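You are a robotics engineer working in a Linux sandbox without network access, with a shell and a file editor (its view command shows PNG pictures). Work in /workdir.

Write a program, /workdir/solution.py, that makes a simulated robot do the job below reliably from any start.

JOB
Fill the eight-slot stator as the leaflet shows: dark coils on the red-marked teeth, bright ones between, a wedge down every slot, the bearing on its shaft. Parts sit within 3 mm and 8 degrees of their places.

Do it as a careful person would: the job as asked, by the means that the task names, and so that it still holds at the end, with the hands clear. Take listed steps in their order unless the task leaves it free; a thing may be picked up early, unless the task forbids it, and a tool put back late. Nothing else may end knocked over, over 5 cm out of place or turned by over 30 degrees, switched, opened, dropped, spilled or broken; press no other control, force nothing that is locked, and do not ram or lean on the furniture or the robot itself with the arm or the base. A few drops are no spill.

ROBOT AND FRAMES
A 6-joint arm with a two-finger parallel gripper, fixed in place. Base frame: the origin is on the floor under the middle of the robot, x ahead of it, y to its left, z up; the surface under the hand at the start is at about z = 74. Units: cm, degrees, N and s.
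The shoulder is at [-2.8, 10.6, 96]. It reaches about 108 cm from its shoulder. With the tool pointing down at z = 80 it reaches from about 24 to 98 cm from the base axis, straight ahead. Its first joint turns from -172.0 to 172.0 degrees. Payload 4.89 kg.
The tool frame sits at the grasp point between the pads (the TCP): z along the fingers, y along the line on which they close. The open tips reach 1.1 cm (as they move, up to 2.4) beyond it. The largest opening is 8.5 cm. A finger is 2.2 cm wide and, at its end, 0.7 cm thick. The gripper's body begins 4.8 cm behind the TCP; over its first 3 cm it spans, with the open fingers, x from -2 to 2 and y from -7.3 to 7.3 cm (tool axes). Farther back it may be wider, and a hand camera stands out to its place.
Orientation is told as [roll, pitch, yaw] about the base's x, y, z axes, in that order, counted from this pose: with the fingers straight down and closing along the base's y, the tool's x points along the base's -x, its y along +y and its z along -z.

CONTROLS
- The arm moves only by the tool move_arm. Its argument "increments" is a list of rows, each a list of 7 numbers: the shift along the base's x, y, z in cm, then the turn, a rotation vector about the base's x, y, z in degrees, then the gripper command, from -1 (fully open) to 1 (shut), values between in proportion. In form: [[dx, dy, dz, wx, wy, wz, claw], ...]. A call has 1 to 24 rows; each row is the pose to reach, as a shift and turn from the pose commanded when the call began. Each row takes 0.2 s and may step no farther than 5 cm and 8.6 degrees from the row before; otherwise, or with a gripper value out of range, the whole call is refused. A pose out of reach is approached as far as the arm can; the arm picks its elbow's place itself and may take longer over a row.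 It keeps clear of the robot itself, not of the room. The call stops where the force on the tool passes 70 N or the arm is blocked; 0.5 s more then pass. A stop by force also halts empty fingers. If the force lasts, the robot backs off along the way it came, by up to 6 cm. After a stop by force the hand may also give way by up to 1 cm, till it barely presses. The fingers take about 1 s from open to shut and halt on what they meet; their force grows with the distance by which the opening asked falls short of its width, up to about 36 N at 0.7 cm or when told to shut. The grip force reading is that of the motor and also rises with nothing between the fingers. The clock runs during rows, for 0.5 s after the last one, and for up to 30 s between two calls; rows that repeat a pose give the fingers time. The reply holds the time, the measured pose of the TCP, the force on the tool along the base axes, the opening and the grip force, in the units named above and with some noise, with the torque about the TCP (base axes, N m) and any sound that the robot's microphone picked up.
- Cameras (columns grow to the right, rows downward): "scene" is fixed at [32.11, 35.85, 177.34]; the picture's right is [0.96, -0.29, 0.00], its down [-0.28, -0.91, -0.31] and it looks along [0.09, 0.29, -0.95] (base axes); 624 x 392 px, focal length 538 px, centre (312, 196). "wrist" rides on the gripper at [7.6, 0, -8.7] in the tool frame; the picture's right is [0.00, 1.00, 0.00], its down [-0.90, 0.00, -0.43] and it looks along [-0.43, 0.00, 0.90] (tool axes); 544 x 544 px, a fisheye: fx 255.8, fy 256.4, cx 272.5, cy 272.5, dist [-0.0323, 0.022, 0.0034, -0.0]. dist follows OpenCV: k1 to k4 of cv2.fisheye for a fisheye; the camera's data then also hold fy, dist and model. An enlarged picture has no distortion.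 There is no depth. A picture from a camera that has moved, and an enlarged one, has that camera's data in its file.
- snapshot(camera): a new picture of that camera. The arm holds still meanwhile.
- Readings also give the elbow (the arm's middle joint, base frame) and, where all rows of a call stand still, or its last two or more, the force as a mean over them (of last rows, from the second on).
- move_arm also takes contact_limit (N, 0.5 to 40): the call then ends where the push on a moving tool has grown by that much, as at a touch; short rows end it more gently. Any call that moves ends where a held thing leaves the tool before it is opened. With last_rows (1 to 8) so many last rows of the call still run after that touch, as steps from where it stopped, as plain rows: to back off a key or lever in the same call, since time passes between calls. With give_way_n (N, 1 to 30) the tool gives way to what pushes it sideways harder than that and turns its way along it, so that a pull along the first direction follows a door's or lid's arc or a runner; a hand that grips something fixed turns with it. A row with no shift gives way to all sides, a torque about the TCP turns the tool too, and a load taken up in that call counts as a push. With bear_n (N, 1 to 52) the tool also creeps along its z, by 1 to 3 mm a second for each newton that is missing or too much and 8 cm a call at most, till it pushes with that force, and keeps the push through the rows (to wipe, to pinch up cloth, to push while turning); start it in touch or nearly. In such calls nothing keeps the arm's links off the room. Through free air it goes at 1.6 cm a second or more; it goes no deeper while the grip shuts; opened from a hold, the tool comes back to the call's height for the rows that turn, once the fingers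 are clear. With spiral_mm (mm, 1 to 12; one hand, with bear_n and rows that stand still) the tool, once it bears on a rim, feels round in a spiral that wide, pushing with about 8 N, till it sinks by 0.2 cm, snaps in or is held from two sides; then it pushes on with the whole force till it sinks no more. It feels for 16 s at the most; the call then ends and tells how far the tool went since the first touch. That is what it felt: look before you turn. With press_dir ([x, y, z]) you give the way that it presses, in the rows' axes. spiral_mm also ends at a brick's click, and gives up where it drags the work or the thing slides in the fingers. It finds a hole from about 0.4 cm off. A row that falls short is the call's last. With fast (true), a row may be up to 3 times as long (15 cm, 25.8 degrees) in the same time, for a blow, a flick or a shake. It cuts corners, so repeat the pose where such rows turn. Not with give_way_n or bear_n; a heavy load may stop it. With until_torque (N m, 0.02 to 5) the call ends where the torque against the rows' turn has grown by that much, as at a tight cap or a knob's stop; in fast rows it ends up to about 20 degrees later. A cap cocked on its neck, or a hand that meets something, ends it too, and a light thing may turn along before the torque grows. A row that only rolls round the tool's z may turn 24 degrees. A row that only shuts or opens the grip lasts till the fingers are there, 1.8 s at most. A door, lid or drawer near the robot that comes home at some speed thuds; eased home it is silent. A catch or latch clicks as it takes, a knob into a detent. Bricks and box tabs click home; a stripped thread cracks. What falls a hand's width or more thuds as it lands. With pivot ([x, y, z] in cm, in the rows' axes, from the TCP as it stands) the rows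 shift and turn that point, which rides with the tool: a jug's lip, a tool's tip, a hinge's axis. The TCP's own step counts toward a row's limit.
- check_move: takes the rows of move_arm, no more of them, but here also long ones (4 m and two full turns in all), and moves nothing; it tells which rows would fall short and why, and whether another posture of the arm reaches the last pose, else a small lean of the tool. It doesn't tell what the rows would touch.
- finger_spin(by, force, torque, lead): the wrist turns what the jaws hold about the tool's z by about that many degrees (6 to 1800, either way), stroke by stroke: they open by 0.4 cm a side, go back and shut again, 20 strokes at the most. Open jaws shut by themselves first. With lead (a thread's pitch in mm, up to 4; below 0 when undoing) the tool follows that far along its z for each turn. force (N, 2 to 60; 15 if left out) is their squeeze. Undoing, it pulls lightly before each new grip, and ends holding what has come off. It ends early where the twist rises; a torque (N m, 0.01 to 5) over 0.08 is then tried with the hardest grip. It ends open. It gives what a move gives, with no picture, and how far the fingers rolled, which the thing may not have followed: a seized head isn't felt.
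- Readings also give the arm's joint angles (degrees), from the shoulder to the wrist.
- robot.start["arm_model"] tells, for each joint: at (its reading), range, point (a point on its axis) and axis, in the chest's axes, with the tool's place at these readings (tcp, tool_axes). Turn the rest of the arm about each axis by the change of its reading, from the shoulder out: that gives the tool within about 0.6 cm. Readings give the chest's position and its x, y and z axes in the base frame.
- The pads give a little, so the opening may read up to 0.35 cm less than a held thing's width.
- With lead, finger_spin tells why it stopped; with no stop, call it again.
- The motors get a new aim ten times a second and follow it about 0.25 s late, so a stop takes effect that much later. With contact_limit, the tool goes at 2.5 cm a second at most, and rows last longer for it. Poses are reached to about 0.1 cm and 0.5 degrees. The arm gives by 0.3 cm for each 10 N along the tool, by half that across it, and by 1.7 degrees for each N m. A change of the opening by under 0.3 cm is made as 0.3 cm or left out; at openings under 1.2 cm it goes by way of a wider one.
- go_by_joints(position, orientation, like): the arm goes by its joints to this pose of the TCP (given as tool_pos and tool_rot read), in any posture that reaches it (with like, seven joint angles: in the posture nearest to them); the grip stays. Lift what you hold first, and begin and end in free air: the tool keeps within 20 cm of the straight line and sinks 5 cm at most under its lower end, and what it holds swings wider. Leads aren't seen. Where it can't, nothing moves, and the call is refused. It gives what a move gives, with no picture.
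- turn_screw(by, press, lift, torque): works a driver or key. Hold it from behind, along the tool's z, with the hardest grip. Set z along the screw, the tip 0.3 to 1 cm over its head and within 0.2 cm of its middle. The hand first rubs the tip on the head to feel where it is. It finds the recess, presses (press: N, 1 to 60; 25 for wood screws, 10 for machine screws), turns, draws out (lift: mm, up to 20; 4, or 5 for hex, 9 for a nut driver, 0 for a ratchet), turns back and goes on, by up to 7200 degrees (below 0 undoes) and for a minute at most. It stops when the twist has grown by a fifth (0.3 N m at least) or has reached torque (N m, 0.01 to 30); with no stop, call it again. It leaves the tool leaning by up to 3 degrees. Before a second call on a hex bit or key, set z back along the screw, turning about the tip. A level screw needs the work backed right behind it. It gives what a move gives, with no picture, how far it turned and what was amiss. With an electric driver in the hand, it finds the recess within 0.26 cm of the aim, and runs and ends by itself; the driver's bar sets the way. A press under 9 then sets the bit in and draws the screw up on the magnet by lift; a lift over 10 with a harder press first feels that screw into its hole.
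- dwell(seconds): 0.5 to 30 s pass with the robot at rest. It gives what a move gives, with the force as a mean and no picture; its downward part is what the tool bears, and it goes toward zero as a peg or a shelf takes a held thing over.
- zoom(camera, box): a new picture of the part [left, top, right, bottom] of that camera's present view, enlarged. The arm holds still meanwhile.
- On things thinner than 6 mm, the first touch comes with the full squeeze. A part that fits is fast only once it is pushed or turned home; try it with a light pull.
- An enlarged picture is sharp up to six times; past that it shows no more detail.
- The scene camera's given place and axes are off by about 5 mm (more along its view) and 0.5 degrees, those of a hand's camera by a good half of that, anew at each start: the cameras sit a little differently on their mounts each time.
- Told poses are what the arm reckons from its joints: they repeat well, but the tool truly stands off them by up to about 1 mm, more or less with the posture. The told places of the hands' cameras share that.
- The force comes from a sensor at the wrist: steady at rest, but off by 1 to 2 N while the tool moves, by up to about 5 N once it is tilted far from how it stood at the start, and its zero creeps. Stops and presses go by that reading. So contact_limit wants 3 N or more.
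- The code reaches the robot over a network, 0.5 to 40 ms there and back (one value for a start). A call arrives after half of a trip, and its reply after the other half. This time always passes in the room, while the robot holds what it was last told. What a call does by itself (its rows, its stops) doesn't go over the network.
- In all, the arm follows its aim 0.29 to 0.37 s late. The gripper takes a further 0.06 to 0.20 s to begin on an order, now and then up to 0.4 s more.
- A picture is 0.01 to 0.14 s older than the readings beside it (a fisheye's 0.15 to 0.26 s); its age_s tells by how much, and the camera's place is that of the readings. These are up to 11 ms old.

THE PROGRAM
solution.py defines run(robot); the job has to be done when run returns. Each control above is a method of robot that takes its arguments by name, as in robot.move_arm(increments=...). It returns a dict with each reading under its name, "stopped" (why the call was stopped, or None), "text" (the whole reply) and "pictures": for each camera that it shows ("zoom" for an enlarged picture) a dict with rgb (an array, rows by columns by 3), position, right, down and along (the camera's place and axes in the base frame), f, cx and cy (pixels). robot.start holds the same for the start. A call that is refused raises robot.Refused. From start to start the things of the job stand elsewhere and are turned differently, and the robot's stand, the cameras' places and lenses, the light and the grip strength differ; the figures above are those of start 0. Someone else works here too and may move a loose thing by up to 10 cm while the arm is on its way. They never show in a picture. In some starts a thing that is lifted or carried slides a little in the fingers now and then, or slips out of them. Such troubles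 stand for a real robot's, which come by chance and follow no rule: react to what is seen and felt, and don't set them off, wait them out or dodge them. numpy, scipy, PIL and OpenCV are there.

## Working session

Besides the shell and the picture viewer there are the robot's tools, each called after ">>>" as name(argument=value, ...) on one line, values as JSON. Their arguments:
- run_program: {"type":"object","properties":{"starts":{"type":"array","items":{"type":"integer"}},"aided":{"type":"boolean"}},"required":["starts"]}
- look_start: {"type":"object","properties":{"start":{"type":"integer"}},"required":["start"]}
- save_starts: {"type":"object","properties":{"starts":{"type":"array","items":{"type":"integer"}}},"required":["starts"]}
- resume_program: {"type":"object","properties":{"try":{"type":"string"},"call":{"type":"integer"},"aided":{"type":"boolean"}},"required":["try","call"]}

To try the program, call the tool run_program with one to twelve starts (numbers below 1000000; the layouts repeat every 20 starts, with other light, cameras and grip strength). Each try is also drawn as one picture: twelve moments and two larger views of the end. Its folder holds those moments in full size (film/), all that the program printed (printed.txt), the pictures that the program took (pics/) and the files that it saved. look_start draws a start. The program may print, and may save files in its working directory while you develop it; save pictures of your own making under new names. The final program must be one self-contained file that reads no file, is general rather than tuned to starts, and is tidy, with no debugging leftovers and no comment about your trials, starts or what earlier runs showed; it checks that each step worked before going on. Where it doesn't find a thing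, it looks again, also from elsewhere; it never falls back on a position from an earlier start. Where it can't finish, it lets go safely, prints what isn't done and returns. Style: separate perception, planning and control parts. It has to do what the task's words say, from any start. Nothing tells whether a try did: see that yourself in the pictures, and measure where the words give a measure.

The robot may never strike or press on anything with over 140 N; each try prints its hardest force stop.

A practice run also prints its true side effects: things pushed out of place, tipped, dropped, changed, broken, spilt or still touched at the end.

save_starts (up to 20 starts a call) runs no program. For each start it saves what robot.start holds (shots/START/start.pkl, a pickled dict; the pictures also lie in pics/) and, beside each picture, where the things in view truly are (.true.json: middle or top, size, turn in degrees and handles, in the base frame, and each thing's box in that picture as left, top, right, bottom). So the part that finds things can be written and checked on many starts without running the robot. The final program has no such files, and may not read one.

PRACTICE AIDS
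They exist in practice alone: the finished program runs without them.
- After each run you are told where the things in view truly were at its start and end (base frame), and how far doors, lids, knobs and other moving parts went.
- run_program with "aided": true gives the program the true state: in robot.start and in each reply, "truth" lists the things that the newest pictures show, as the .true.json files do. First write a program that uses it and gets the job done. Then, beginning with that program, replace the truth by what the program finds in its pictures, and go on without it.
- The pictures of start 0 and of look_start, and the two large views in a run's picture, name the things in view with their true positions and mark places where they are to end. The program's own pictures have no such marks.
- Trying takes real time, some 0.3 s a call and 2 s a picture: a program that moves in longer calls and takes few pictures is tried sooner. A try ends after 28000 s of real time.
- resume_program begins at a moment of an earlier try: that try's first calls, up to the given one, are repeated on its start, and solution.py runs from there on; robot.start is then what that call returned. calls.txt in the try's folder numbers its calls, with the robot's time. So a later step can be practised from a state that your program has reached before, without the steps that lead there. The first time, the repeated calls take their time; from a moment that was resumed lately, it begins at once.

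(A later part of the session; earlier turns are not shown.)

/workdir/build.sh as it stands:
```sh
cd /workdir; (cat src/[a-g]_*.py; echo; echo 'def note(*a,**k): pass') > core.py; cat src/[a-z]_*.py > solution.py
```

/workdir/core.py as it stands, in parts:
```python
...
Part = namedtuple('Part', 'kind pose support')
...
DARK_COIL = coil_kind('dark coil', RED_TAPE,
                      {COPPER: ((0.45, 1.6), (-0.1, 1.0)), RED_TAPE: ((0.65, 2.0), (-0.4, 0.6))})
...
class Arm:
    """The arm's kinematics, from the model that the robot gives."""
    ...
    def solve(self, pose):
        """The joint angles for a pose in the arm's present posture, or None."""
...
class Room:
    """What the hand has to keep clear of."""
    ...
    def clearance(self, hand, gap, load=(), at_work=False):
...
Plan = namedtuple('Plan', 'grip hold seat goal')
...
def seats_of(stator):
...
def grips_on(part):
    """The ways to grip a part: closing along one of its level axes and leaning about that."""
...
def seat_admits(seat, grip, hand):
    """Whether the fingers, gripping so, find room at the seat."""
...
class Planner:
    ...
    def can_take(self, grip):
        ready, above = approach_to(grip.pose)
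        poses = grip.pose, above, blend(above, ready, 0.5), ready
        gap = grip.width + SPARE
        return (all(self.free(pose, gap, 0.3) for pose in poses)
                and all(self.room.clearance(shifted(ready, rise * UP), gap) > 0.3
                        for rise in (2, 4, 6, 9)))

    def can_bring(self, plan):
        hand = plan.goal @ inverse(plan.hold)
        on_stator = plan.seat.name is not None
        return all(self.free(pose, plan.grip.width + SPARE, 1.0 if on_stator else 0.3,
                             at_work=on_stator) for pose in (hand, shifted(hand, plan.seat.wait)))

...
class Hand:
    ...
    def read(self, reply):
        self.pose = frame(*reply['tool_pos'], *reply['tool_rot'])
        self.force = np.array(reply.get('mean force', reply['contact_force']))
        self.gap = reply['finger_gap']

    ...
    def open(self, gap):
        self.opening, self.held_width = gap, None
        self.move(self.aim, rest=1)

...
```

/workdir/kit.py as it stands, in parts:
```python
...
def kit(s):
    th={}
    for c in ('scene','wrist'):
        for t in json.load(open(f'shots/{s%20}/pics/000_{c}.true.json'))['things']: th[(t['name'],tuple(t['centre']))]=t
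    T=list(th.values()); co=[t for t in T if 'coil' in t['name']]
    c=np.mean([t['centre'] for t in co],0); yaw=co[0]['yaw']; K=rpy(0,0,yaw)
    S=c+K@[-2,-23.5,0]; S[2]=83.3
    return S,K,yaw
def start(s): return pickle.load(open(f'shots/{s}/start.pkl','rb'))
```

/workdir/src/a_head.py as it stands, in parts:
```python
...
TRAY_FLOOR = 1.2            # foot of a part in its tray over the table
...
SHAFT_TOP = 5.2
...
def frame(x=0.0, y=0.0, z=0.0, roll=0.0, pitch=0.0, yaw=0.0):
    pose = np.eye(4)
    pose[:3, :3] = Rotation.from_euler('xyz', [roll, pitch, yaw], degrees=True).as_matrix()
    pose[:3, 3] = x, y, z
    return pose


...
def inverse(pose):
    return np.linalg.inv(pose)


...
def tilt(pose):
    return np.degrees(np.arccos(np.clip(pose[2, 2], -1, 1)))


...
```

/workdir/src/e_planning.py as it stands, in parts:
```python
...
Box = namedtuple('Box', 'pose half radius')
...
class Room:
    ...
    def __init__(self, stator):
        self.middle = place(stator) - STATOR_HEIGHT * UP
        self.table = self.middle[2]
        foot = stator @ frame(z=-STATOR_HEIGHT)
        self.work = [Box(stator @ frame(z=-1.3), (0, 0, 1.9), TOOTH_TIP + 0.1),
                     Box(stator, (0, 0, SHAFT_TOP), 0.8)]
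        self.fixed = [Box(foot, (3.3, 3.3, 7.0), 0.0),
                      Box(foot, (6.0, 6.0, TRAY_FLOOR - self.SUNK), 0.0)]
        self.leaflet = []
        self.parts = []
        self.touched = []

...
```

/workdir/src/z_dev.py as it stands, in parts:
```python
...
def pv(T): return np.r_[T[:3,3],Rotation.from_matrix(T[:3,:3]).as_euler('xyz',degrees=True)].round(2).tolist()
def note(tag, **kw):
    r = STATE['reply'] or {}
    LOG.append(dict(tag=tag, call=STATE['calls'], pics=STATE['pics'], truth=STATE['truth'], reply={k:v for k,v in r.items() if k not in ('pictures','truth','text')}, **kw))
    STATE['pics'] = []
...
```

```bash
cd /workdir; cat src/f_control.py src/g_job.py src/z_dev.py
```

```text
# ======================================================================================
# Control
# ======================================================================================

class Slipped(Exception):
    """The part has left the fingers."""


class Hand:
    """Moves the gripper to absolute poses and keeps its latest readings."""

    FAST, SLOW = 4.5, 0.7       # cm a row
    TURN = 8.0                  # degrees a row
    ROWS = 21
    SIDE_STIFFNESS = 70.0       # N a cm

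    def __init__(self, robot):
        self.robot = robot
        self.read(robot.start)
        self.aim = self.pose
        self.opening = self.gap
        self.held_width = None

    def read(self, reply):
        self.pose = frame(*reply['tool_pos'], *reply['tool_rot'])
        self.force = np.array(reply.get('mean force', reply['contact_force']))
        self.gap = reply['finger_gap']

    def row(self, pose):
        shift, turn = place(pose) - place(self.aim), untwist(pose @ inverse(self.aim))[3:]
        claw = np.clip(1 - 2 * self.opening / MAX_GAP, -1, 1)
        return [float(value) for value in (*shift, *turn, claw)]

    def move(self, *poses, step=FAST, rest=0, **limits):
        """Goes through the poses; False if something stopped it."""
        path = [self.aim]
        for pose in poses:
            path += between(path[-1], pose, step, self.TURN)
        for first in range(1, len(path), self.ROWS):
            batch = path[first:first + self.ROWS]
            if first + self.ROWS >= len(path):
                batch += batch[-1:] * rest
            reply = self.robot.move_arm(increments=[self.row(pose) for pose in batch], **limits)
            self.read(reply)
            self.aim = self.aim_after(reply['stopped'], batch[-1])
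            if self.held_width and ('left the tool' in str(reply['stopped']) or not self.spans(
                    self.held_width)):
                self.held_width = None
                raise Slipped
            if reply['stopped']:
                return False
        return True

    def aim_after(self, stopped, end):
        """The pose that the robot takes as commanded after a call."""
        if not stopped:
            return end
        if "row's line" not in stopped:
            return self.pose
        line = place(end) - place(self.aim)
        return blend(self.aim, end, (place(self.pose) - place(self.aim)) @ line / (line @ line))

    def shift(self, by, **options):
        return self.move(shifted(self.aim, by), **options)

    def feel(self, pose, step):
        """Goes slowly towards a pose until it touches something; how many cm were left."""
        self.move(pose, step=step, contact_limit=4.0)
        return separation(self.aim, pose)[0]

    def press(self, pose, limit):
        """Steps towards a pose, yielding sideways, until the push against it passes `limit`."""
        way = unit(place(pose) - place(self.aim))
        unloaded, aside = self.force, np.zeros(3)
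        for stop in between(self.aim, pose, 0.22, self.TURN):
            self.move(shifted(stop, aside))
            push = self.force - unloaded
            against = -push @ way
            side = push + against * way
            if against > limit or np.linalg.norm(push) > 25:
                break
            if np.linalg.norm(side) > 2.0:
                aside += unit(side) * min(0.1, np.linalg.norm(side) / self.SIDE_STIFFNESS)
        note('press', against=against, aside=np.linalg.norm(aside), left=(place(pose) - place(self.pose)) @ way)

    def spans(self, width):
        return max(0.12, width - 0.55) < self.gap < width + 0.35

    def open(self, gap):
        self.opening, self.held_width = gap, None
        self.move(self.aim, rest=1)

    def grip(self, width):
        """Shuts the fingers; True if they hold something of that width."""
        self.opening = 0.0
        self.move(self.aim, rest=2)
        self.held_width = width if self.spans(width) else None
        return self.held_width is not None


# ======================================================================================
# The job
# ======================================================================================

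class GiveUp(Exception):
    """The job cannot be finished."""


class Job:
    """Fills the seats in the leaflet's order and checks each one."""

    CALIBRATION = [(0, 0, 0), (0, 0, 100), (22, 0, 0), (0, -25, 0), (-22, 0, 0), (0, 0, -100)]
    HOME_TOLERANCE = 0.22

    def __init__(self, robot):
        self.hand = Hand(robot)
        self.eyes = Eyes(robot, self.hand)
        self.arm = Arm(robot.start)
        self.camera = place(self.eyes.mount)
        self.bench = self.room = self.planner = None
        self.seats, self.filled = [], set()

    def do(self):
        self.find_stator()
        self.survey()
        for kind in KINDS:
            if kind is WEDGE:
                self.review(DARK_COIL, BRIGHT_COIL)
            self.fill(kind)

    def open_seats(self, *kinds):
        return [seat for seat in self.seats if seat.kind.name in [kind.name for kind in kinds]
                and seat.name not in self.filled]

    def known(self, kind):
        return [part for part in self.room.parts if part.kind is kind]

    def travel(self, goal, load=()):
        hand = self.hand
        for _ in range(3):
            gap = max(hand.gap, hand.opening)
            arrived = hand.move(*self.planner.route(hand.aim, goal, gap, load), rest=2)
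            distance, angle = separation(hand.pose, goal)
            if arrived and distance < 0.4 and angle < 1.5:
                return
            note('astray', distance=distance, angle=angle)
            hand.aim = hand.pose
            hand.shift(2 * UP)
        raise GiveUp('the arm cannot get to where it has to be')

    # ---------------------------------------------------------------- finding things

    def set_scene(self, stator):
        outward = self.arm.bearing_of(stator)
        self.room = Room(stator)
        self.planner = Planner(self.arm, self.room, self.camera)
        self.bench = frame(*self.room.middle,
                           yaw=outward + (heading(stator[:, 0]) - outward + 45) % 90 - 45)

    def stator_sightings(self):
        """Rough poses of the stator, from the first pictures and then from other places."""
        yield spot_stator(self.eyes.first)
        for swing in (45, 15, 70):
            goal = frame(*self.arm.base[:2], TABLE_Z + 42, yaw=swing) @ frame(45)
            self.hand.move(frame(*place(self.hand.aim)[:2], goal[2, 3],
                                 yaw=heading(self.hand.aim[:, 0])), goal, rest=2)
            yield spot_stator([self.eyes.wide(), self.eyes.scene()])

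    def find_stator(self):
        """Measures the stator and, on it, the hand camera's true place."""
        for rough in filter(None, self.stator_sightings()):
            near, views, fits = rough.pose, [], []
            for attitude in self.CALIBRATION:
                self.set_scene(near)
                self.travel(calibration_pose(self.arm, place(near), self.camera, attitude))
                view = self.eyes.close(place(near), 7.5 if fits else 9.5)
                found = fit_stator(view, place(near))
                if found:
                    views.append(view)
                    fits.append(found)
                    near = fits[0].pose
                elif not fits:
                    break
            if len(fits) >= 5:
                stator, offset, error = calibrate(views, fits)
                note('stator', start=self.arm.tool, pose=stator, offset=offset, error=error, s=[f.support for f in fits])
                if error < 1.0:
                    self.eyes.offset = offset
                    self.set_scene(stator)
                    self.seats = sorted(seats_of(stator), key=self.awkwardness, reverse=True)
                    return
        raise GiveUp('the stator was not found')

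    def awkwardness(self, seat):
        """Seats to the near left and right have most room, so they are kept for last."""
        return abs(abs(wrap(heading(seat.outward) - heading(self.bench[:, 0]))) - 115)

    def overhead(self, centre, radius):
        """Two views from high over a place, the one from the robot's side first."""
        views = []
        for ahead in (-4, 10):
            pose = frame(*centre[:2], self.room.table + 30, yaw=heading(self.bench[:, 0]))
            pose = pose @ frame(ahead)
            while self.room.clearance(pose, MAX_GAP) < 2.5:
                pose = shifted(pose, UP)
            self.travel(self.arm.drawn_in(pose))
            views.append(self.eyes.close(centre, radius))
        return views

    def survey(self):
        """Finds the leaflet, the trays and the parts that stand ready."""
        self.travel(self.arm.drawn_in(self.bench @ frame(6, 0, 36)))
        leaflet = find_leaflet(self.eyes.wide(), self.room.middle)
        if leaflet:
            self.room.add_leaflet(*leaflet)
        parts = []
        for side in (-26, 0, 26):
            centre = apply(self.bench, (2, side, TRAY_FLOOR))
            views = self.overhead(centre, 17)
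            for kind in KINDS:
                parts += find_parts(views, kind, kind.rests[:1], centre, 24, 10, 0.68)
        parts = distinct(filter(self.room.may_hold, parts))
        note('survey', leaflet=leaflet, parts=[(p.kind.name, p.pose, p.support) for p in parts])
        for kind in KINDS:
            self.room.parts += [p for p in parts if p.kind is kind][:len(self.open_seats(kind))]
        self.room.add_tray(self.known(DARK_COIL) + self.known(BRIGHT_COIL))
        self.room.add_tray(self.known(WEDGE))

    def lookouts(self, near):
        """Places to search, each with its size and two views of it; `near` comes first."""
        level = self.room.table + TRAY_FLOOR
        if near is not None:
            centre = np.r_[near[:2], level]
            yield centre, 13, self.overhead(centre, 13)
        for ahead, side in ((2, 0), (2, -26), (2, 26), (-18, -15), (-18, 15)):
            centre = apply(self.bench, (ahead, side, TRAY_FLOOR))
            yield centre, 17, self.overhead(centre, 17)
        for turn in (180, 90, -90, 0):
            outward = self.bench @ frame(yaw=turn)
            centre = apply(outward, (5, 0, TRAY_FLOOR))
            eyes = [apply(outward, (16, side, 24)) for side in (-5, 5)]
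            yield centre, 7, self.look_from(eyes, heading(self.bench[:, 0]), centre, 9)

    def look_from(self, eyes, yaw, point, radius):
        views = []
        for eye in eyes:
            self.travel(self.planner.vantage(eye, yaw, self.hand.opening))
            views.append(self.eyes.close(point, radius))
        return views

    def is_new(self, part):
        seated = [seat for seat in self.seats if seat.name in self.filled]
        return self.room.may_hold(part) and apart(part, self.room.parts, 1.5) and apart(
            part, seated, 1.2)

    def search(self, kind, near=None):
        """Looks, however they lie, for the parts of a kind that are still needed."""
        def enough():
            return len(self.known(kind)) >= len(self.open_seats(kind))

        tried = []
        self.hand.opening = MAX_GAP
        for centre, radius, views in self.lookouts(near):
            hints = find_parts(views, kind, kind.rests, centre, 1.3 * radius, 10, 0.35)
            if level_distance(centre, self.room.middle) < radius:
                top = self.room.middle + (STATOR_HEIGHT + 0.6) * UP
                hints += find_parts(views, kind, kind.rests, top, 8, 10, 0.35)
            hints = [h for h in distinct(hints) if self.is_new(h) and apart(h, tried)]
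            note('search', hints=[(h.pose, h.support) for h in hints])
            for hint in hints[:3]:
                tried.append(hint)
                part = self.examine(hint)
                if part:
                    self.room.parts.append(part)
                if enough():
                    return

    def examine(self, hint, yaw=None):
        """The part's exact pose from two close views, or None if it is not there."""
        point = place(hint.pose)
        yaw = heading(self.bench[:, 0]) if yaw is None else yaw
        over = frame(*point, yaw=yaw)
        if level_distance(point, self.room.middle) < 11 and point[2] < self.room.table + 7:
            over = frame(*point, yaw=heading(self.room.middle - point))
        aside = min((apply(over, (-6, side, 19)) for side in (-7, 7)),
                    key=lambda eye: level_distance(eye, self.arm.base))
        views = self.look_from([aside, apply(over, (-7.6, 0, 16.5))], yaw, point, 4.5)
        part = measure_part(views[::-1], hint)
        note('examine', kind=hint.kind.name, was=hint.pose, found=[(part.pose, part.support)] if part else [])
        return part if part and part.support > 0.55 and self.is_new(part) else None

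    # ---------------------------------------------------------------- one kind of part

    def fill(self, kind):
        def trouble(part):
            on_stator = foot_of(part)[2] > self.room.table + 6
            return (not on_stator, not apart(part, put_off), part.pose[2, 2] > 0.95,
                    level_distance(place(part.pose), self.arm.base))

        put_off = []
        for _ in range(2 * len(self.open_seats(kind)) + 8):
            if not self.open_seats(kind):
                return
            if not self.known(kind):
                self.search(kind)
            if not self.known(kind):
                raise GiveUp(f'no further {kind.name} was found')
            part = min(self.known(kind), key=trouble)
            self.room.parts = [other for other in self.room.parts if other is not part]
            if not self.advance(part):
                put_off.append(part)
        if self.open_seats(kind):
            raise GiveUp(f'a {kind.name} would not go to its place')

    def advance(self, hint):
        """Brings one part a step on; False if it stays where it was."""
        kind, seats = hint.kind, self.open_seats(hint.kind)
        plan = self.planner.to_seats(hint, seats)
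        self.hand.opening = plan.grip.width + SPARE if plan else 5.0
        part = self.examine(hint, heading(plan.grip.pose[:, 1]) - 90 if plan else None)
        if part is None:
            note('gone')
            self.search(kind, place(hint.pose))
            return True
        plan = self.planner.next_move(part, seats)
        note('plan', part=part.pose, plan=plan and (plan.grip.pose, plan.grip.axis, plan.hold, plan.seat.name, plan.goal))
        try:
            if plan is None or not self.pick(part, plan):
                self.room.parts.append(part)
                return False
            self.room.touched = []
            if plan.seat.name is None:
                self.put_down(plan)
            elif not self.install(plan):
                self.put_down(plan._replace(seat=table_seat(kind, part.pose), goal=part.pose))
                return False
        except Slipped:
            note('lost')
            self.recover(plan)
        return True

    def recover(self, plan):
        """Finds a part again that has slipped out of the fingers."""
        where, seat = place(self.hand.pose), plan.seat
        self.hand.shift(4 * UP, step=1.5)
        if seat.name and level_distance(where, place(seat.pose)) < 4.5:
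            out = self.inspect(seat)
            if out is not None and self.finish(seat, out):
                return
        self.search(seat.kind, where)

    # ---------------------------------------------------------------- handling

    def pick(self, part, plan):
        hand, grasp, width = self.hand, plan.grip.pose, plan.grip.width
        ready, above = approach_to(grasp)
        hand.opening = gap = width + SPARE
        self.travel(ready)
        left = hand.feel(above, 0.5) + 1.5
        if left < 1.6 and half_height(part.kind, part.pose) < 0.3:
            # A flat wedge is gripped with the tips level with what it lies on.
            left = hand.feel(shifted(grasp, -0.6 * UP), 0.08) - 0.6
            hand.shift((tip_length(width) - tip_length(gap)) * grasp[2, 2] * UP)
        elif left < 1.6:
            left = hand.feel(grasp, 0.25)
        if left > 0.35:
            self.room.add_touch(hand.pose, gap)
        elif not hand.grip(width):
            hand.open(gap)
        note('grip', ok=hand.held_width is not None, left=left)
        if hand.aim[2, 3] < above[2, 3]:
            hand.move(above, step=hand.SLOW)
        hand.move(ready, step=2.0)
        return hand.held_width is not None

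    def carry(self, plan, hold):
        """Brings the part up to its seat and tells how it then sits in the fingers."""
        kind = plan.seat.kind
        corners = apply(hold, kind.half * list(itertools.product((-1, 1), repeat=3)))
        self.travel(shifted(plan.goal, plan.seat.wait) @ inverse(hold), corners)
        view = self.eyes.close(place(self.hand.pose @ hold), 3.7)
        found = measure_hold(view, kind, hold)
        note('held', kind=kind.name, hold=hold, found=found, s=0.0)
        return found

    def put_down(self, plan):
        hand = self.hand
        pose = plan.goal @ inverse(self.carry(plan, plan.hold))
        hand.move(shifted(pose, 1.8 * UP), step=1.0)
        left = hand.feel(shifted(pose, -0.6 * UP), 0.12)
        note('down', left=left)
        hand.open(plan.grip.width + SPARE)
        hand.move(*approach_to(hand.aim)[::-1], step=1.0)
        self.room.parts.append(Part(plan.seat.kind, plan.goal, 1.0))

    def install(self, plan):
        """Leads the held part into its seat, feeling for the opening; False if it stays held."""
        hand, seat, hold = self.hand, plan.seat, plan.hold
        for offset in entry_offsets(seat):
            hold = self.carry(plan, hold)
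            home = shifted(plan.goal, offset) @ inverse(hold)
            depth, enough = entry_depth(seat, home, plan.grip.width)
            before = shifted(home, (seat.mouth + 0.8) * seat.way)
            hand.move(before, step=1.2)
            hand.move(shifted(home, (seat.mouth + 0.2) * seat.way))
            hand.press(shifted(home, depth * seat.way), 6.0)
            out = (place(hand.pose) - place(home)) @ seat.way
            note('enter', out=out, ok=bool(out < enough))
            if out < enough:
                hand.open(plan.grip.width + (0.4 if seat.way[2] == 0 else SPARE))
                if not self.finish(seat, out, at_hand=True):
                    self.search(seat.kind, place(seat.pose))
                return True
            hand.move(shifted(hand.aim, (seat.mouth + 0.8 - out) * seat.way), step=hand.SLOW)
        return False

    def finish(self, seat, out, at_hand=False):
        """Pushes the part on a seat home until a picture shows it there; False if it is gone."""
        for force in (6.0, 12.0, 18.0):
            if at_hand or out > self.HOME_TOLERANCE:
                self.push_home(seat, out, force, at_hand)
                out, at_hand = self.inspect(seat), False
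            if out is None:
                return False
            if out <= self.HOME_TOLERANCE:
                self.filled.add(seat.name)
                return True
        raise GiveUp(f'the {seat.kind.name} on {seat.name} does not go home')

    def push_home(self, seat, out, force, at_hand):
        """Presses a wedge down with the shut finger tips; grips a coil or the bearing anew."""
        hand, width = self.hand, 2 * seat.kind.half[1]
        home = self.planner.pushing_pose(seat, hand.aim)
        start = shifted(home, max(out, 0.0) * seat.way)
        if seat.kind is WEDGE:
            if at_hand:
                hand.shift(2.0 * UP, step=1.0)
            hand.opening = 0.0
            self.go_near(shifted(start, 1.1 * UP), at_hand)
            hand.move(shifted(start, 0.2 * UP))
            hand.press(shifted(home, -0.5 * UP), force)
        elif not (at_hand and out < 0.2):
            hand.opening = width + 0.4
            if not at_hand:
                self.travel(shifted(start, 5 * UP))
            hand.feel(start, 0.3)
            if hand.grip(width):
                hand.press(shifted(home, -0.5 * seat.way), force)
            hand.open(width + 0.4)
        hand.move(shifted(hand.aim, 1.0 * seat.way), shifted(hand.aim, seat.way + 4 * UP), step=1.0)

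    def go_near(self, pose, at_hand):
        if at_hand and separation(self.hand.aim, pose)[1] < 20:
            self.hand.move(pose, rest=3)
        else:
            self.hand.shift(3 * UP)
            self.travel(shifted(pose, 3 * UP))
            self.hand.move(pose)

    def inspect(self, seat):
        """How far the part on a seat stands out, or None if two views show none there."""
        self.hand.opening = 6.0
        yaw = heading(self.hand.aim[:, 1]) - 90
        behind = -frame(yaw=yaw)[:3, 0]
        outward = seat.outward if seat.outward.any() else behind
        for aside in (6 * outward + 2 * behind, 2 * outward + 5 * np.cross(UP, outward)):
            point = place(seat.pose)
            view, = self.look_from([point + aside + 19 * UP], yaw, point + 0.7 * seat.way, 4.5)
            out = measure_seating(view, seat)
            if out is not None:
                return out
        return None

    def review(self, *kinds):
        """Checks in one picture that the parts still sit home, and mends what does not."""
        centre = self.room.middle + STATOR_HEIGHT * UP
        self.hand.opening = MAX_GAP
        view, = self.look_from([centre + 21 * UP], heading(self.bench[:, 0]), centre, 7.5)
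        for seat in self.seats:
            if seat.kind.name in [kind.name for kind in kinds] and seat.name in self.filled:
                out = measure_seating(view, seat)
                if out is None or out > self.HOME_TOLERANCE:
                    self.filled.discard(seat.name)
                    out = self.inspect(seat)
                    if out is not None:
                        self.finish(seat, out)
        for kind in kinds:
            self.fill(kind)

    def withdraw(self):
        """Lets go of what is held, at a touch, and takes the hand away from the work."""
        hand = self.hand
        try:
            if hand.held_width:
                hand.feel(shifted(hand.aim, (self.room.table - hand.aim[2, 3]) * UP), 0.3)
                hand.open(hand.held_width + SPARE)
        except Slipped:
            pass
        hand.shift(5 * UP, step=1.5)
        if self.bench is not None:
            hand.opening = MAX_GAP
            self.travel(self.arm.drawn_in(self.bench @ frame(-12, 0, 34)))


def run(robot):
    job = Job(robot)
    try:
        job.do()
    except (GiveUp, Slipped, robot.Refused) as reason:
        print(f'Stopped: {reason or "a part slipped"}')
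    try:
        job.withdraw()
    except (GiveUp, robot.Refused) as reason:
        print(f'The hand could not withdraw: {reason}')
    missing = [f'{seat.kind.name} on {seat.name}' for seat in job.open_seats(*KINDS)]
    if missing or not job.seats:
        print('Not done:', ', '.join(missing) or 'the whole job')
    else:
        print('The stator is filled.')


# ---------------- development footer ----------------
import pickle, time, traceback
LOG = []
STATE = {'calls': 0, 'reply': None, 'truth': None, 'pics': [], 'n': 0}
def pv(T): return np.r_[T[:3,3],Rotation.from_matrix(T[:3,:3]).as_euler('xyz',degrees=True)].round(2).tolist()
def note(tag, **kw):
    r = STATE['reply'] or {}
    LOG.append(dict(tag=tag, call=STATE['calls'], pics=STATE['pics'], truth=STATE['truth'], reply={k:v for k,v in r.items() if k not in ('pictures','truth','text')}, **kw))
    STATE['pics'] = []
class Spy:
    def __init__(s, robot): s._r = robot; s.start = robot.start; s.Refused = robot.Refused; STATE['truth'] = robot.start.get('truth')
    def __getattr__(s, name):
        f = getattr(s._r, name)
        def g(**kw):
            r = f(**kw); STATE['calls'] += 1
            if r.get('truth') is not None: STATE['truth'] = r['truth']
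            if r.get('pictures'): STATE['pics'].append(STATE['n']); STATE['n'] += 1
            if 'tool_pos' in r:
                STATE['reply'] = r
                if r['stopped'] or r.get('sound'): note('event', stopped=r['stopped'], text=r['text'])
            return r
        return g
_run = run
def run(robot):
    t = time.time()
    try: _run(Spy(robot))
    except Exception: print(traceback.format_exc()[-900:])
    note('end')
    pickle.dump(LOG, open('log.pkl', 'wb'))
    print('real', round(time.time() - t), 'calls', STATE['calls'], 'events', [(e['call'], e['tag'], str(e.get('stopped'))[:40]) for e in LOG if e['tag'] in ('event','gone','lost','missed')][:12])
```

```bash
cd /workdir; cat t7.py; cat rep.py; cat lg.py; cat kit.py; cat dbg.py; ls runs; nproc
```

```text
from lg import *
from kit import kit,start
import time
for s in range(20):
    st=start(s); S,K,yaw=kit(s); stator=frame(*S,yaw=yaw); room=Room(stator); arm=Arm(st)
    lf=find_leaflet(View.of(st['pictures']['scene']),room.middle)
    if lf: room.add_leaflet(*lf)
    pl=Planner(arm,room,np.array([-7.6,0,8.6])); seats=seats_of(stator); t=time.time(); out=[]
    for (u,v,k) in ((5.5,31,DARK_COIL),(5.5,-31,WEDGE),(-2,-9.5,BEARING),(9,-2,BEARING),(15,-12.5,BEARING)):
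        part=Part(k,stator@frame(u,v,{'wedge':-6.5,'bearing':-8.75}.get(k.name,-5.9),yaw=90*(k is WEDGE)),1)
        p=pl.next_move(part,[x for x in seats if x.kind is k][2:3] or seats[-1:])
        out.append(p and (p.seat.name and p.seat.name[:2],round(tilt(p.grip.pose))))
    print(s,st['tool_rot'],lf and (pv(inverse(stator)@lf[0])[[0,1,5]].round(0).tolist(),round(lf[1])),out,round(time.time()-t,1))
from lg import *
def f3(T,idx=range(6)): return ' '.join(f'{x:.2f}' if i<3 else f'{x:.1f}' for i,x in enumerate(pv(T)) if i in idx)
def report(run,tags=None):
    d,L=load(run); S=None; line=''
    for e in L:
        t=e['tag']
        if t=='stator': S=e['pose']
        if tags and t not in tags: continue
        if t=='stator': line+=f"S {f3(S)} off {untwist(e['offset']).round(2)} err {e['error']:.2f} {np.round(e['s'],2)}"
        elif t=='survey': line+='\nsurvey '+' '.join(f'{n[0:2]}{s:.2f}' for n,p,s in e['parts'])
        elif t=='examine': line+=f"\n{e['kind'][:2]} p{e['pics'][-1]} "+(f"{e['found'][0][1]:.2f}" if e['found'] else 'NONE')
        elif t=='grip': line+=f" |g{'' if e['ok'] else ' STOP'} {e['reply']['finger_gap']} F{np.linalg.norm(e['reply'].get('mean force',0)):.0f}"
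        elif t=='held':
            tr=[x for x in e['truth'] or [] if np.linalg.norm(np.array(x['centre'])-e['reply']['tool_pos'])<4 and x['centre'][2]>83.5]
            line+=f" |h {f3(inverse(e['hold'])@e['found'],(0,1,2,4))} t{tr[0]['tilt'] if tr else '?'}"
        elif t=='seating': line+=f" |v {f3(e['off'],(0,1,2,5))} s{e['s']:.2f}"
        elif t=='holdfit': line+=f" |k{e['kept'].support:.2f} m{e['moved'].support:.2f}"
        elif t=='plan': line+=' |NOPLAN' if not e['plan'] else f" |{e['plan'][3]} ax{e['plan'][1]} l{tilt(e['plan'][0]):.0f}"
        elif t=='press': line+=f" |P{e['against']:.0f}/{e['aside']:.2f}/{e['left']:.2f}"
        elif t=='search': line+='\n search '+str(e['pics'])+' '.join(f"[{f3(inverse(S)@p,(0,1,2))} {s:.2f}]" for p,s in e['hints'][:4])
        elif t=='event': line+=f" |EV{e['call']} {str(e['stopped'])[11:30]} F{e['reply']['contact_force']}"
        else: line+=f" |{t} "+' '.join(f'{v:.2f}' if isinstance(v,float) else str(v)[:30] for k,v in e.items() if k not in('tag','call','pics','truth','reply') and v is not True)
    print(line)
if __name__=='__main__': report(sys.argv[1],sys.argv[2:])
import pickle,sys,json,glob,os
from dbg import *
def load(run): 
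    d=glob.glob(f'runs/{run}*')[0] if not os.path.isdir(run) else run
    return d,pickle.load(open(d+'/log.pkl','rb'))
def picture(d,n):
    f=sorted(glob.glob(f'{d}/pics/*.json'),key=lambda f:(int(os.path.basename(f).split('_')[0]),f)); f=[x for x in f if 'true' not in x][n+2]; c=json.load(open(f))
    c['rgb']=cv2.imread(f[:-4]+'png')[...,::-1].copy(); return c
def view(d,L,n):
    v=View.of(picture(d,n)); st=View.of({**json.load(open(d+'/pics/000_wrist.json')),'rgb':None})
    e=[e for e in L if e['tag']=='stator'][0]
    mount=inverse(e['start'])@st.pose if 'start' in e else None
    if mount is not None: v.hand=v.pose@inverse(mount)
    v.pose=v.pose@e['offset']; return v
import json,pickle,numpy as np
from devlib import rpy
def kit(s):
    th={}
    for c in ('scene','wrist'):
        for t in json.load(open(f'shots/{s%20}/pics/000_{c}.true.json'))['things']: th[(t['name'],tuple(t['centre']))]=t
    T=list(th.values()); co=[t for t in T if 'coil' in t['name']]
    c=np.mean([t['centre'] for t in co],0); yaw=co[0]['yaw']; K=rpy(0,0,yaw)
    S=c+K@[-2,-23.5,0]; S[2]=83.3
    return S,K,yaw
def start(s): return pickle.load(open(f'shots/{s}/start.pkl','rb'))
import pickle, numpy as np, cv2
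from core import *
from mont import mont
np.set_printoptions(suppress=True,precision=3,linewidth=170)
def draw(view,shape,pose,floor=-np.inf,im=None):
    im=view.rgb[...,::-1].copy() if im is None else im
    m=match_edges(view,shape,pose,0.06,floor)
    px=view.project(apply(pose,m.edges.point)); e=np.abs(misfit(view,m,pose))
    sc=view.focal[0]/np.linalg.norm(place(pose)-place(view.pose))
    for p,f,d in zip(px,m.found,e):
        c=(0,255,0) if f and d<max(1,.04*sc) else ((0,255,255) if f else (255,0,255))
        cv2.circle(im,tuple(np.rint(p*16).astype(int).tolist()),24,c,-1,cv2.LINE_AA,4)
    return im
def pv(T): return np.r_[T[:3,3],Rotation.from_matrix(T[:3,:3]).as_euler('xyz',degrees=True)].round(3)
002_start1
004_start2
005_start2
006_start2
007_start2
008_start2
009_start11
009_start13
009_start3
009_start6
009_start7
009_start9
012_start0
013_start0
014_start0
014_start1
014_start5
2
```

```bash
cd /workdir; cat > t8.py <<'E'
from lg import *
from kit import kit,start
s=0
st=start(s); S,K,yaw=kit(s); stator=frame(*S,yaw=yaw); room=Room(stator); arm=Arm(st)
pl=Planner(arm,room,np.array([-7.6,0,8.6])); seats=seats_of(stator)
k=DARK_COIL
part=Part(k,stator@frame(5.5,31,-5.9),1)
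seat=[x for x in seats if x.kind is k][2]
for g in grips_on(part):
    if g.axis==1 and tilt(g.pose)<9:
        hold=inverse(g.pose)@part.pose
        print(pv(g.pose),pl.can_take(g))
        for a in k.alike:
            hand=seat.pose@a@inverse(hold)
            if seat_admits(seat,g,hand):
                print('   ',pv(hand),pl.can_bring(Plan(g,hold,seat,seat.pose@a)),arm.solve(hand),room.clearance(hand,3.8,at_work=True), hand[:3,2]@seat.outward)
print(arm.low,arm.high)
E
python3 t8.py
```

```text
[  28.634   82.378   79.362    0.       0.    -135.   ] True
    [43.703 53.606 84.212  0.     0.    45.   ] False [ 43.073  32.376  94.424 126.82   90.006  -1.917] 0.9505733590801384 0.0
    [  43.703   53.606   84.212    0.       0.    -135.   ] False [ 43.053  32.374  94.413 126.76   89.996 178.063] 0.9505733590801384 0.0
[  28.762   82.507   79.492    0.      -8.    -135.   ] True
    [43.574 53.478 84.342 -0.    -8.    45.   ] True [ 42.96   29.982 101.365 139.362  89.723  -2.01 ] 1.2395818251118518 0.13917310095992624
    [  43.831   53.734   84.342   -0.      -8.    -135.   ] False [ 43.154  35.415  86.827 114.22   90.252 178.182] 0.9495945860631565 -0.13917310095992624
[  28.506   82.25    79.492    0.       8.    -135.   ] True
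    [43.831 53.734 84.342  0.     8.    45.   ] False [ 43.172  35.414  86.841 114.279  90.259  -1.8  ] 0.9495945860631565 -0.13917310095992624
    [  43.574   53.478   84.342    0.       8.    -135.   ] False [ 42.94   29.977 101.357 139.302  89.71  177.969] 1.2395818251118684 0.13917310095992624
[28.634 82.378 79.362  0.     0.    45.   ] True
    [  43.703   53.606   84.212    0.       0.    -135.   ] False [ 43.053  32.374  94.413 126.76   89.996 178.063] 0.9505733590801384 0.0
    [43.703 53.606 84.212  0.     0.    45.   ] False [ 43.073  32.376  94.424 126.82   90.006  -1.917] 0.9505733590801384 0.0
[28.506 82.25  79.492  0.    -8.    45.   ] True
    [  43.831   53.734   84.342    0.      -8.    -135.   ] False [ 43.154  35.415  86.827 114.22   90.252 178.182] 0.9495945860631565 -0.13917310095992624
    [43.574 53.478 84.342 -0.    -8.    45.   ] True [ 42.96   29.982 101.365 139.362  89.723  -2.01 ] 1.2395818251118684 0.13917310095992624
[28.762 82.507 79.492  0.     8.    45.   ] True
    [  43.574   53.478   84.342    0.       8.    -135.   ] False [ 42.94   29.977 101.357 139.302  89.71  177.969] 1.2395818251118518 0.13917310095992624
    [43.831 53.734 84.342  0.     8.    45.   ] False [ 43.172  35.414  86.841 114.279  90.259  -1.8  ] 0.9495945860631565 -0.13917310095992624
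[-158.  -83.   14.  -54. -158. -163.] [158. 100. 152. 261. 158. 163.]
```

```bash
cd /workdir; python3 - <<'E'
import re
p='src/e_planning.py'; s=open(p).read()
s=s.replace("""                     Box(stator, (0, 0, SHAFT_TOP), 0.8)]
        self.fixed = [Box(foot, (3.3, 3.3, 7.0), 0.0),
                      Box(foot, (6.0, 6.0, TRAY_FLOOR - self.SUNK), 0.0)]
""","""                     Box(stator, (0, 0, SHAFT_TOP), 0.8), Box(foot, (3.3, 3.3, 7.0), 0.0)]
        self.fixed = [Box(foot, (6.0, 6.0, TRAY_FLOOR - self.SUNK), 0.0)]
""")
open(p,'w').write(s)
E
sh build.sh; python3 t7.py
```

```text
0 [0.0, 0.0, 0.0] ([7.0, 1.0, -3.0], 25) [('to', 0), ('sl', 0), ('th', 8), None, None] 2.0
1 [-0.1, 0.1, 0.1] ([22.0, -7.0, 1.0], 23) [('to', 8), ('sl', 0), ('th', 8), ('th', 8), ('th', 0)] 0.6
2 [0.0, 0.0, 0.0] ([20.0, -0.0, 1.0], 25) [('to', 16), ('sl', 0), ('th', 8), ('th', 8), ('th', 0)] 0.7
3 [-0.2, 0.1, 0.3] ([21.0, -5.0, -3.0], 25) [('to', 0), ('sl', 0), ('th', 8), ('th', 8), ('th', 0)] 1.1
4 [0.0, 0.0, 0.0] ([21.0, -1.0, 3.0], 25) [('to', 0), ('sl', 0), ('th', 8), ('th', 8), ('th', 0)] 1.1
5 [0.0, 0.0, 0.1] ([21.0, -6.0, -4.0], 26) [('to', 0), ('sl', 0), ('th', 8), ('th', 8), ('th', 0)] 1.1
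6 [0.0, 0.0, 0.0] ([18.0, -10.0, -6.0], 27) [('to', 0), ('sl', 0), ('th', 8), ('th', 8), ('th', 0)] 1.0
7 [0.0, 0.0, 0.0] ([21.0, 2.0, 1.0], 25) [('to', 0), ('sl', 0), ('th', 8), ('th', 8), ('th', 0)] 1.1
8 [0.0, 0.0, 0.1] ([8.0, -5.0, 5.0], 24) [('to', 0), ('sl', 0), ('th', 8), None, None] 1.4
9 [0.1, -0.1, 0.0] ([20.0, -5.0, 6.0], 26) [('to', 0), ('sl', 0), ('th', 8), ('th', 8), ('th', 0)] 0.6
10 [0.0, 0.0, 0.0] ([20.0, -5.0, 1.0], 24) [('to', 0), ('sl', 0), ('th', 8), ('th', 8), ('th', 0)] 0.6
11 [0.0, -0.1, 0.0] ([20.0, 9.0, 4.0], 26) [('to', 0), ('sl', 0), ('th', 8), ('th', 8), ('th', 0)] 0.7
12 [0.0, 0.0, 0.0] ([20.0, -9.0, 4.0], 26) [('to', 0), ('sl', 0), ('th', 8), ('th', 8), ('th', 0)] 0.7
13 [0.1, 0.0, 0.0] ([20.0, -1.0, 3.0], 24) [('to', 24), ('sl', 0), ('th', 8), ('th', 8), ('th', 0)] 0.8
14 [0.0, 0.0, 0.0] ([21.0, 6.0, -1.0], 24) [('to', 0), ('sl', 0), ('th', 8), ('th', 8), ('th', 0)] 0.7
15 [0.1, 0.0, 0.0] ([21.0, -3.0, 1.0], 25) [('to', 0), ('sl', 0), ('th', 8), ('th', 8), ('th', 0)] 0.7
16 [0.0, 0.0, 0.0] ([19.0, 9.0, 6.0], 27) [('to', 0), ('sl', 0), ('th', 8), ('th', 8), ('th', 0)] 0.7
17 [0.0, 0.0, 0.0] ([20.0, 1.0, 3.0], 25) [('to', 0), ('sl', 0), ('th', 8), ('th', 8), ('th', 0)] 0.7
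18 [0.0, 0.0, 0.0] ([20.0, 2.0, 1.0], 25) [('to', 8), ('sl', 0), ('th', 8), ('th', 8), ('th', 0)] 0.6
19 [0.0, 0.0, 0.0] ([21.0, -4.0, 3.0], 24) [('to', 0), ('sl', 0), ('th', 8), ('th', 8), ('th', 0)] 0.9
```

>>> run_program(starts=[0,3,13], aided=true)

```text
start 0: the program crashed; ended at 766 s after 445 calls; force stops 0; side effects: none; picture: runs/015_start0/film.png
truly, at the start (base frame, cm): dark running coil middle [23.7, 77.4, 77.4], turned 45.0 degrees; broad bamboo wedge middle [56.9, 44.2, 76.8], turned 45.0 degrees; bright starting coil middle [28.6, 82.4, 77.4], turned 45.0 degrees; broad bamboo wedge middle [60.5, 40.7, 76.8], turned 45.0 degrees; dark running coil middle [32.2, 78.8, 77.4], turned 45.0 degrees; broad bamboo wedge middle [64.0, 37.1, 76.8], turned 45.0 degrees; bright starting coil middle [27.2, 73.9, 77.4], turned 45.0 degrees; broad bamboo wedge middle [67.5, 33.6, 76.8], turned 45.0 degrees; dark running coil middle [30.8, 70.4, 77.4], turned 45.0 degrees; broad bamboo wedge middle [61.9, 49.1, 76.8], turned 45.0 degrees; bright starting coil middle [35.7, 75.3, 77.4], turned 45.0 degrees; broad bamboo wedge middle [65.4, 45.6, 76.8], turned 45.0 degrees; dark running coil middle [39.2, 71.8, 77.4], turned 45.0 degrees; broad bamboo wedge middle [68.9, 42.1, 76.8], turned 45.0 degrees; bright starting coil middle [34.3, 66.8, 77.4], turned 45.0 degrees; broad bamboo wedge middle [72.5, 38.5, 76.8], turned 45.0 degrees
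truly, at the end (base frame, cm): dark running coil middle [43.7, 59.6, 82.1], turned -45.0 degrees; broad bamboo wedge middle [48.8, 61.6, 82.8], turned 68.0 degrees; bright starting coil middle [46.7, 52.4, 82.1], turned 90.0 degrees; broad bamboo wedge middle [61.4, 40.5, 77.9], turned 45.0 degrees; dark running coil middle [49.8, 53.7, 82.1], turned 137.0 degrees; broad bamboo wedge middle [64.0, 37.1, 76.8], turned 45.0 degrees; bright starting coil middle [50.9, 56.7, 82.1], turned 0.0 degrees; broad bamboo wedge middle [67.5, 33.6, 76.8], turned 45.0 degrees; dark running coil middle [43.7, 53.6, 82.1], turned 43.0 degrees; broad bamboo wedge middle [61.9, 49.1, 76.8], turned 45.0 degrees; bright starting coil middle [42.5, 56.7, 82.1], turned 0.0 degrees; broad bamboo wedge middle [65.4, 45.6, 76.8], turned 45.0 degrees; dark running coil middle [49.6, 59.7, 82.1], turned 45.0 degrees; broad bamboo wedge middle [68.9, 42.1, 76.8], turned 45.0 degrees; bright starting coil middle [46.7, 60.8, 82.1], turned 90.0 degrees; broad bamboo wedge middle [72.5, 38.5, 76.8], turned 45.0 degrees
Stopped: the arm cannot get to where it has to be
Not done: wedge on slot 8, bearing on the shaft, wedge on slot 2, wedge on slot 7, wedge on slot 4, wedge on slot 5, wedge on slot 3, wedge on slot 6
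Traceback (most recent call last):
  File "solution.py", line 1719, in run
    pickle.dump(LOG, open('log.pkl', 'wb'))
    ~~~~~~~~~~~^^^^^^^^^^^^^^^^^^^^^^^^^^^^
_pickle.PicklingError: Can't pickle <class '<run_path>.Fit'>: import of module '<run_path>' failed

start 3: the program crashed; ended at 1517 s after 903 calls; force stops 0; side effects: none; picture: runs/015_start3/film.png
truly, at the start (base frame, cm): dark running coil middle [9.5, 77.4, 77.4], turned 45.0 degrees; broad bamboo wedge middle [42.8, 44.2, 76.8], turned 45.0 degrees; bright starting coil middle [14.5, 82.4, 77.4], turned 45.0 degrees; broad bamboo wedge middle [46.3, 40.7, 76.8], turned 45.0 degrees; dark running coil middle [18.0, 78.8, 77.4], turned 45.0 degrees; broad bamboo wedge middle [49.9, 37.1, 76.8], turned 45.0 degrees; bright starting coil middle [13.1, 73.9, 77.4], turned 45.0 degrees; broad bamboo wedge middle [53.4, 33.6, 76.8], turned 45.0 degrees; dark running coil middle [16.6, 70.4, 77.4], turned 45.0 degrees; broad bamboo wedge middle [47.7, 49.1, 76.8], turned 45.0 degrees; bright starting coil middle [21.6, 75.3, 77.4], turned 45.0 degrees; broad bamboo wedge middle [51.3, 45.6, 76.8], turned 45.0 degrees; dark running coil middle [25.1, 71.8, 77.4], turned 45.0 degrees; broad bamboo wedge middle [54.8, 42.1, 76.8], turned 45.0 degrees; bright starting coil middle [20.2, 66.8, 77.4], turned 45.0 degrees; broad bamboo wedge middle [58.3, 38.5, 76.8], turned 45.0 degrees
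truly, at the end (base frame, cm): dark running coil middle [29.6, 59.6, 82.1], turned 134.0 degrees; broad bamboo wedge middle [37.6, 58.6, 82.8], turned 23.0 degrees; bright starting coil middle [28.3, 56.6, 82.1], turned 0.0 degrees; broad bamboo wedge middle [34.6, 51.6, 82.8], turned 112.0 degrees; dark running coil middle [35.5, 53.6, 82.1], turned 135.0 degrees; broad bamboo wedge middle [34.6, 61.6, 82.8], turned 67.0 degrees; bright starting coil middle [36.7, 56.6, 82.1], turned 0.0 degrees; broad bamboo wedge middle [30.5, 61.6, 82.8], turned 112.0 degrees; dark running coil middle [35.5, 59.6, 82.1], turned 46.0 degrees; broad bamboo wedge middle [27.5, 54.5, 82.8], turned 22.0 degrees; bright starting coil middle [32.5, 52.4, 82.1], turned 90.0 degrees; broad bamboo wedge middle [37.5, 54.4, 82.8], turned -22.0 degrees; dark running coil middle [29.6, 53.6, 82.1], turned 45.0 degrees; broad bamboo wedge middle [30.5, 51.5, 82.8], turned 67.0 degrees; bright starting coil middle [32.6, 60.8, 82.1], turned 90.0 degrees; broad bamboo wedge middle [27.5, 58.7, 82.8], turned 157.0 degrees
The stator is filled.
Traceback (most recent call last):
  File "solution.py", line 1719, in run
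    pickle.dump(LOG, open('log.pkl', 'wb'))
    ~~~~~~~~~~~^^^^^^^^^^^^^^^^^^^^^^^^^^^^
_pickle.PicklingError: Can't pickle <class '<run_path>.Fit'>: import of module '<run_path>' failed

start 13: the program crashed; ended at 903 s after 489 calls; force stops 0; side effects: none; picture: runs/015_start13/film.png
truly, at the start (base frame, cm): dark running coil middle [16.6, 91.6, 77.4], turned 45.0 degrees; broad bamboo wedge middle [49.9, 58.3, 76.8], turned 45.0 degrees; bright starting coil middle [21.6, 96.5, 77.4], turned 45.0 degrees; broad bamboo wedge middle [53.4, 54.8, 76.8], turned 45.0 degrees; dark running coil middle [25.1, 93.0, 77.4], turned 45.0 degrees; broad bamboo wedge middle [56.9, 51.3, 76.8], turned 45.0 degrees; bright starting coil middle [20.2, 88.0, 77.4], turned 45.0 degrees; broad bamboo wedge middle [60.5, 47.7, 76.8], turned 45.0 degrees; dark running coil middle [23.7, 84.5, 77.4], turned 45.0 degrees; broad bamboo wedge middle [54.8, 63.3, 76.8], turned 45.0 degrees; bright starting coil middle [28.6, 89.4, 77.4], turned 45.0 degrees; broad bamboo wedge middle [58.3, 59.7, 76.8], turned 45.0 degrees; dark running coil middle [32.2, 85.9, 77.4], turned 45.0 degrees; broad bamboo wedge middle [61.9, 56.2, 76.8], turned 45.0 degrees; bright starting coil middle [27.2, 81.0, 77.4], turned 45.0 degrees; broad bamboo wedge middle [65.4, 52.7, 76.8], turned 45.0 degrees
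truly, at the end (base frame, cm): dark running coil middle [36.6, 67.7, 82.1], turned 40.0 degrees; broad bamboo wedge middle [49.9, 58.3, 76.8], turned 45.0 degrees; bright starting coil middle [39.6, 66.5, 82.1], turned 91.0 degrees; broad bamboo wedge middle [41.7, 75.8, 82.8], turned 67.0 degrees; dark running coil middle [36.6, 73.9, 82.1], turned 135.0 degrees; broad bamboo wedge middle [56.9, 51.3, 76.8], turned 45.0 degrees; bright starting coil middle [43.8, 70.7, 82.1], turned 0.0 degrees; broad bamboo wedge middle [60.5, 47.7, 76.8], turned 45.0 degrees; dark running coil middle [42.7, 67.7, 82.1], turned 141.0 degrees; broad bamboo wedge middle [54.8, 63.3, 76.8], turned 45.0 degrees; bright starting coil middle [35.4, 70.8, 82.1], turned 0.0 degrees; broad bamboo wedge middle [58.3, 59.7, 76.8], turned 45.0 degrees; dark running coil middle [42.6, 73.8, 82.1], turned 47.0 degrees; broad bamboo wedge middle [61.9, 56.2, 76.8], turned 45.0 degrees; bright starting coil middle [39.7, 75.0, 82.1], turned 90.0 degrees; broad bamboo wedge middle [65.4, 52.7, 76.8], turned 45.0 degrees
Stopped: the wedge on slot 1 does not go home
Not done: wedge on slot 1, wedge on slot 8, bearing on the shaft, wedge on slot 2, wedge on slot 7, wedge on slot 5, wedge on slot 4, wedge on slot 3, wedge on slot 6
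Traceback (most recent call last):
  File "solution.py", line 1719, in run
    pickle.dump(LOG, open('log.pkl', 'wb'))
    ~~~~~~~~~~~^^^^^^^^^^^^^^^^^^^^^^^^^^^^
_pickle.PicklingError: Can't pickle <class '<run_path>.Fit'>: import of module '<run_path>' failed
```

```bash
cd /workdir; python3 - <<'E'
p='src/z_dev.py'; s=open(p).read()
s=s.replace("def note(tag, **kw):\n","def plain(v):\n    if isinstance(v,(tuple,list)): return [plain(x) for x in v]\n    return v\ndef note(tag, **kw):\n    kw = {k: plain(v) for k, v in kw.items()}\n")
open(p,'w').write(s)
p='rep.py'; s=open(p).read()
s=s.replace("e['kept'].support","e['kept'][1]").replace("e['moved'].support","e['moved'][1]")
open(p,'w').write(s)
E
ls runs/015_start0 runs/015_start0/film; ls runs/015_start0/pics | tail -12; tail -45 runs/015_start0/calls.txt | cut -c1-220
```

```text
runs/015_start0:
calls.txt
film
film.png
log.pkl
pics
printed.txt
solution.py

runs/015_start0/film:
00_0s.png
01_22s.png
02_73s.png
03_113s.png
04_142s.png
05_181s.png
06_239s.png
07_299s.png
08_374s.png
09_464s.png
10_603s.png
11_766s.png
470_zoom.json
470_zoom.png
472_zoom.json
472_zoom.png
474_zoom.json
474_zoom.png
476_zoom.json
476_zoom.png
479_zoom.json
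479_zoom.png
481_zoom.json
481_zoom.png
401 619.7 s move_arm
402 619.7 s zoom
403 621.2 s move_arm
404 621.2 s zoom
405 623.0 s move_arm
406 625.3 s move_arm
407 627.4 s move_arm
408 629.1 s move_arm
409 630.3 s move_arm
410 631.6 s move_arm
411 632.8 s move_arm
412 638.1 s move_arm
413 638.2 s zoom
414 640.1 s move_arm
415 640.1 s zoom
416 655.6 s move_arm
417 655.6 s zoom
418 657.1 s move_arm
419 657.1 s zoom
420 679.6 s move_arm
421 679.6 s zoom
422 681.2 s move_arm
423 681.2 s zoom
424 685.9 s move_arm
425 685.9 s zoom
426 687.8 s move_arm
427 687.8 s zoom
428 700.9 s move_arm
429 700.9 s zoom
430 702.4 s move_arm
431 702.4 s zoom
432 730.7 s move_arm
433 730.7 s zoom
434 732.2 s move_arm
435 732.2 s zoom
436 752.5 s move_arm
437 753.4 s move_arm
438 755.0 s move_arm
439 755.9 s move_arm
440 756.9 s move_arm
441 757.7 s move_arm
442 759.2 s move_arm
443 760.2 s move_arm
444 761.1 s move_arm
445 766.2 s move_arm
```

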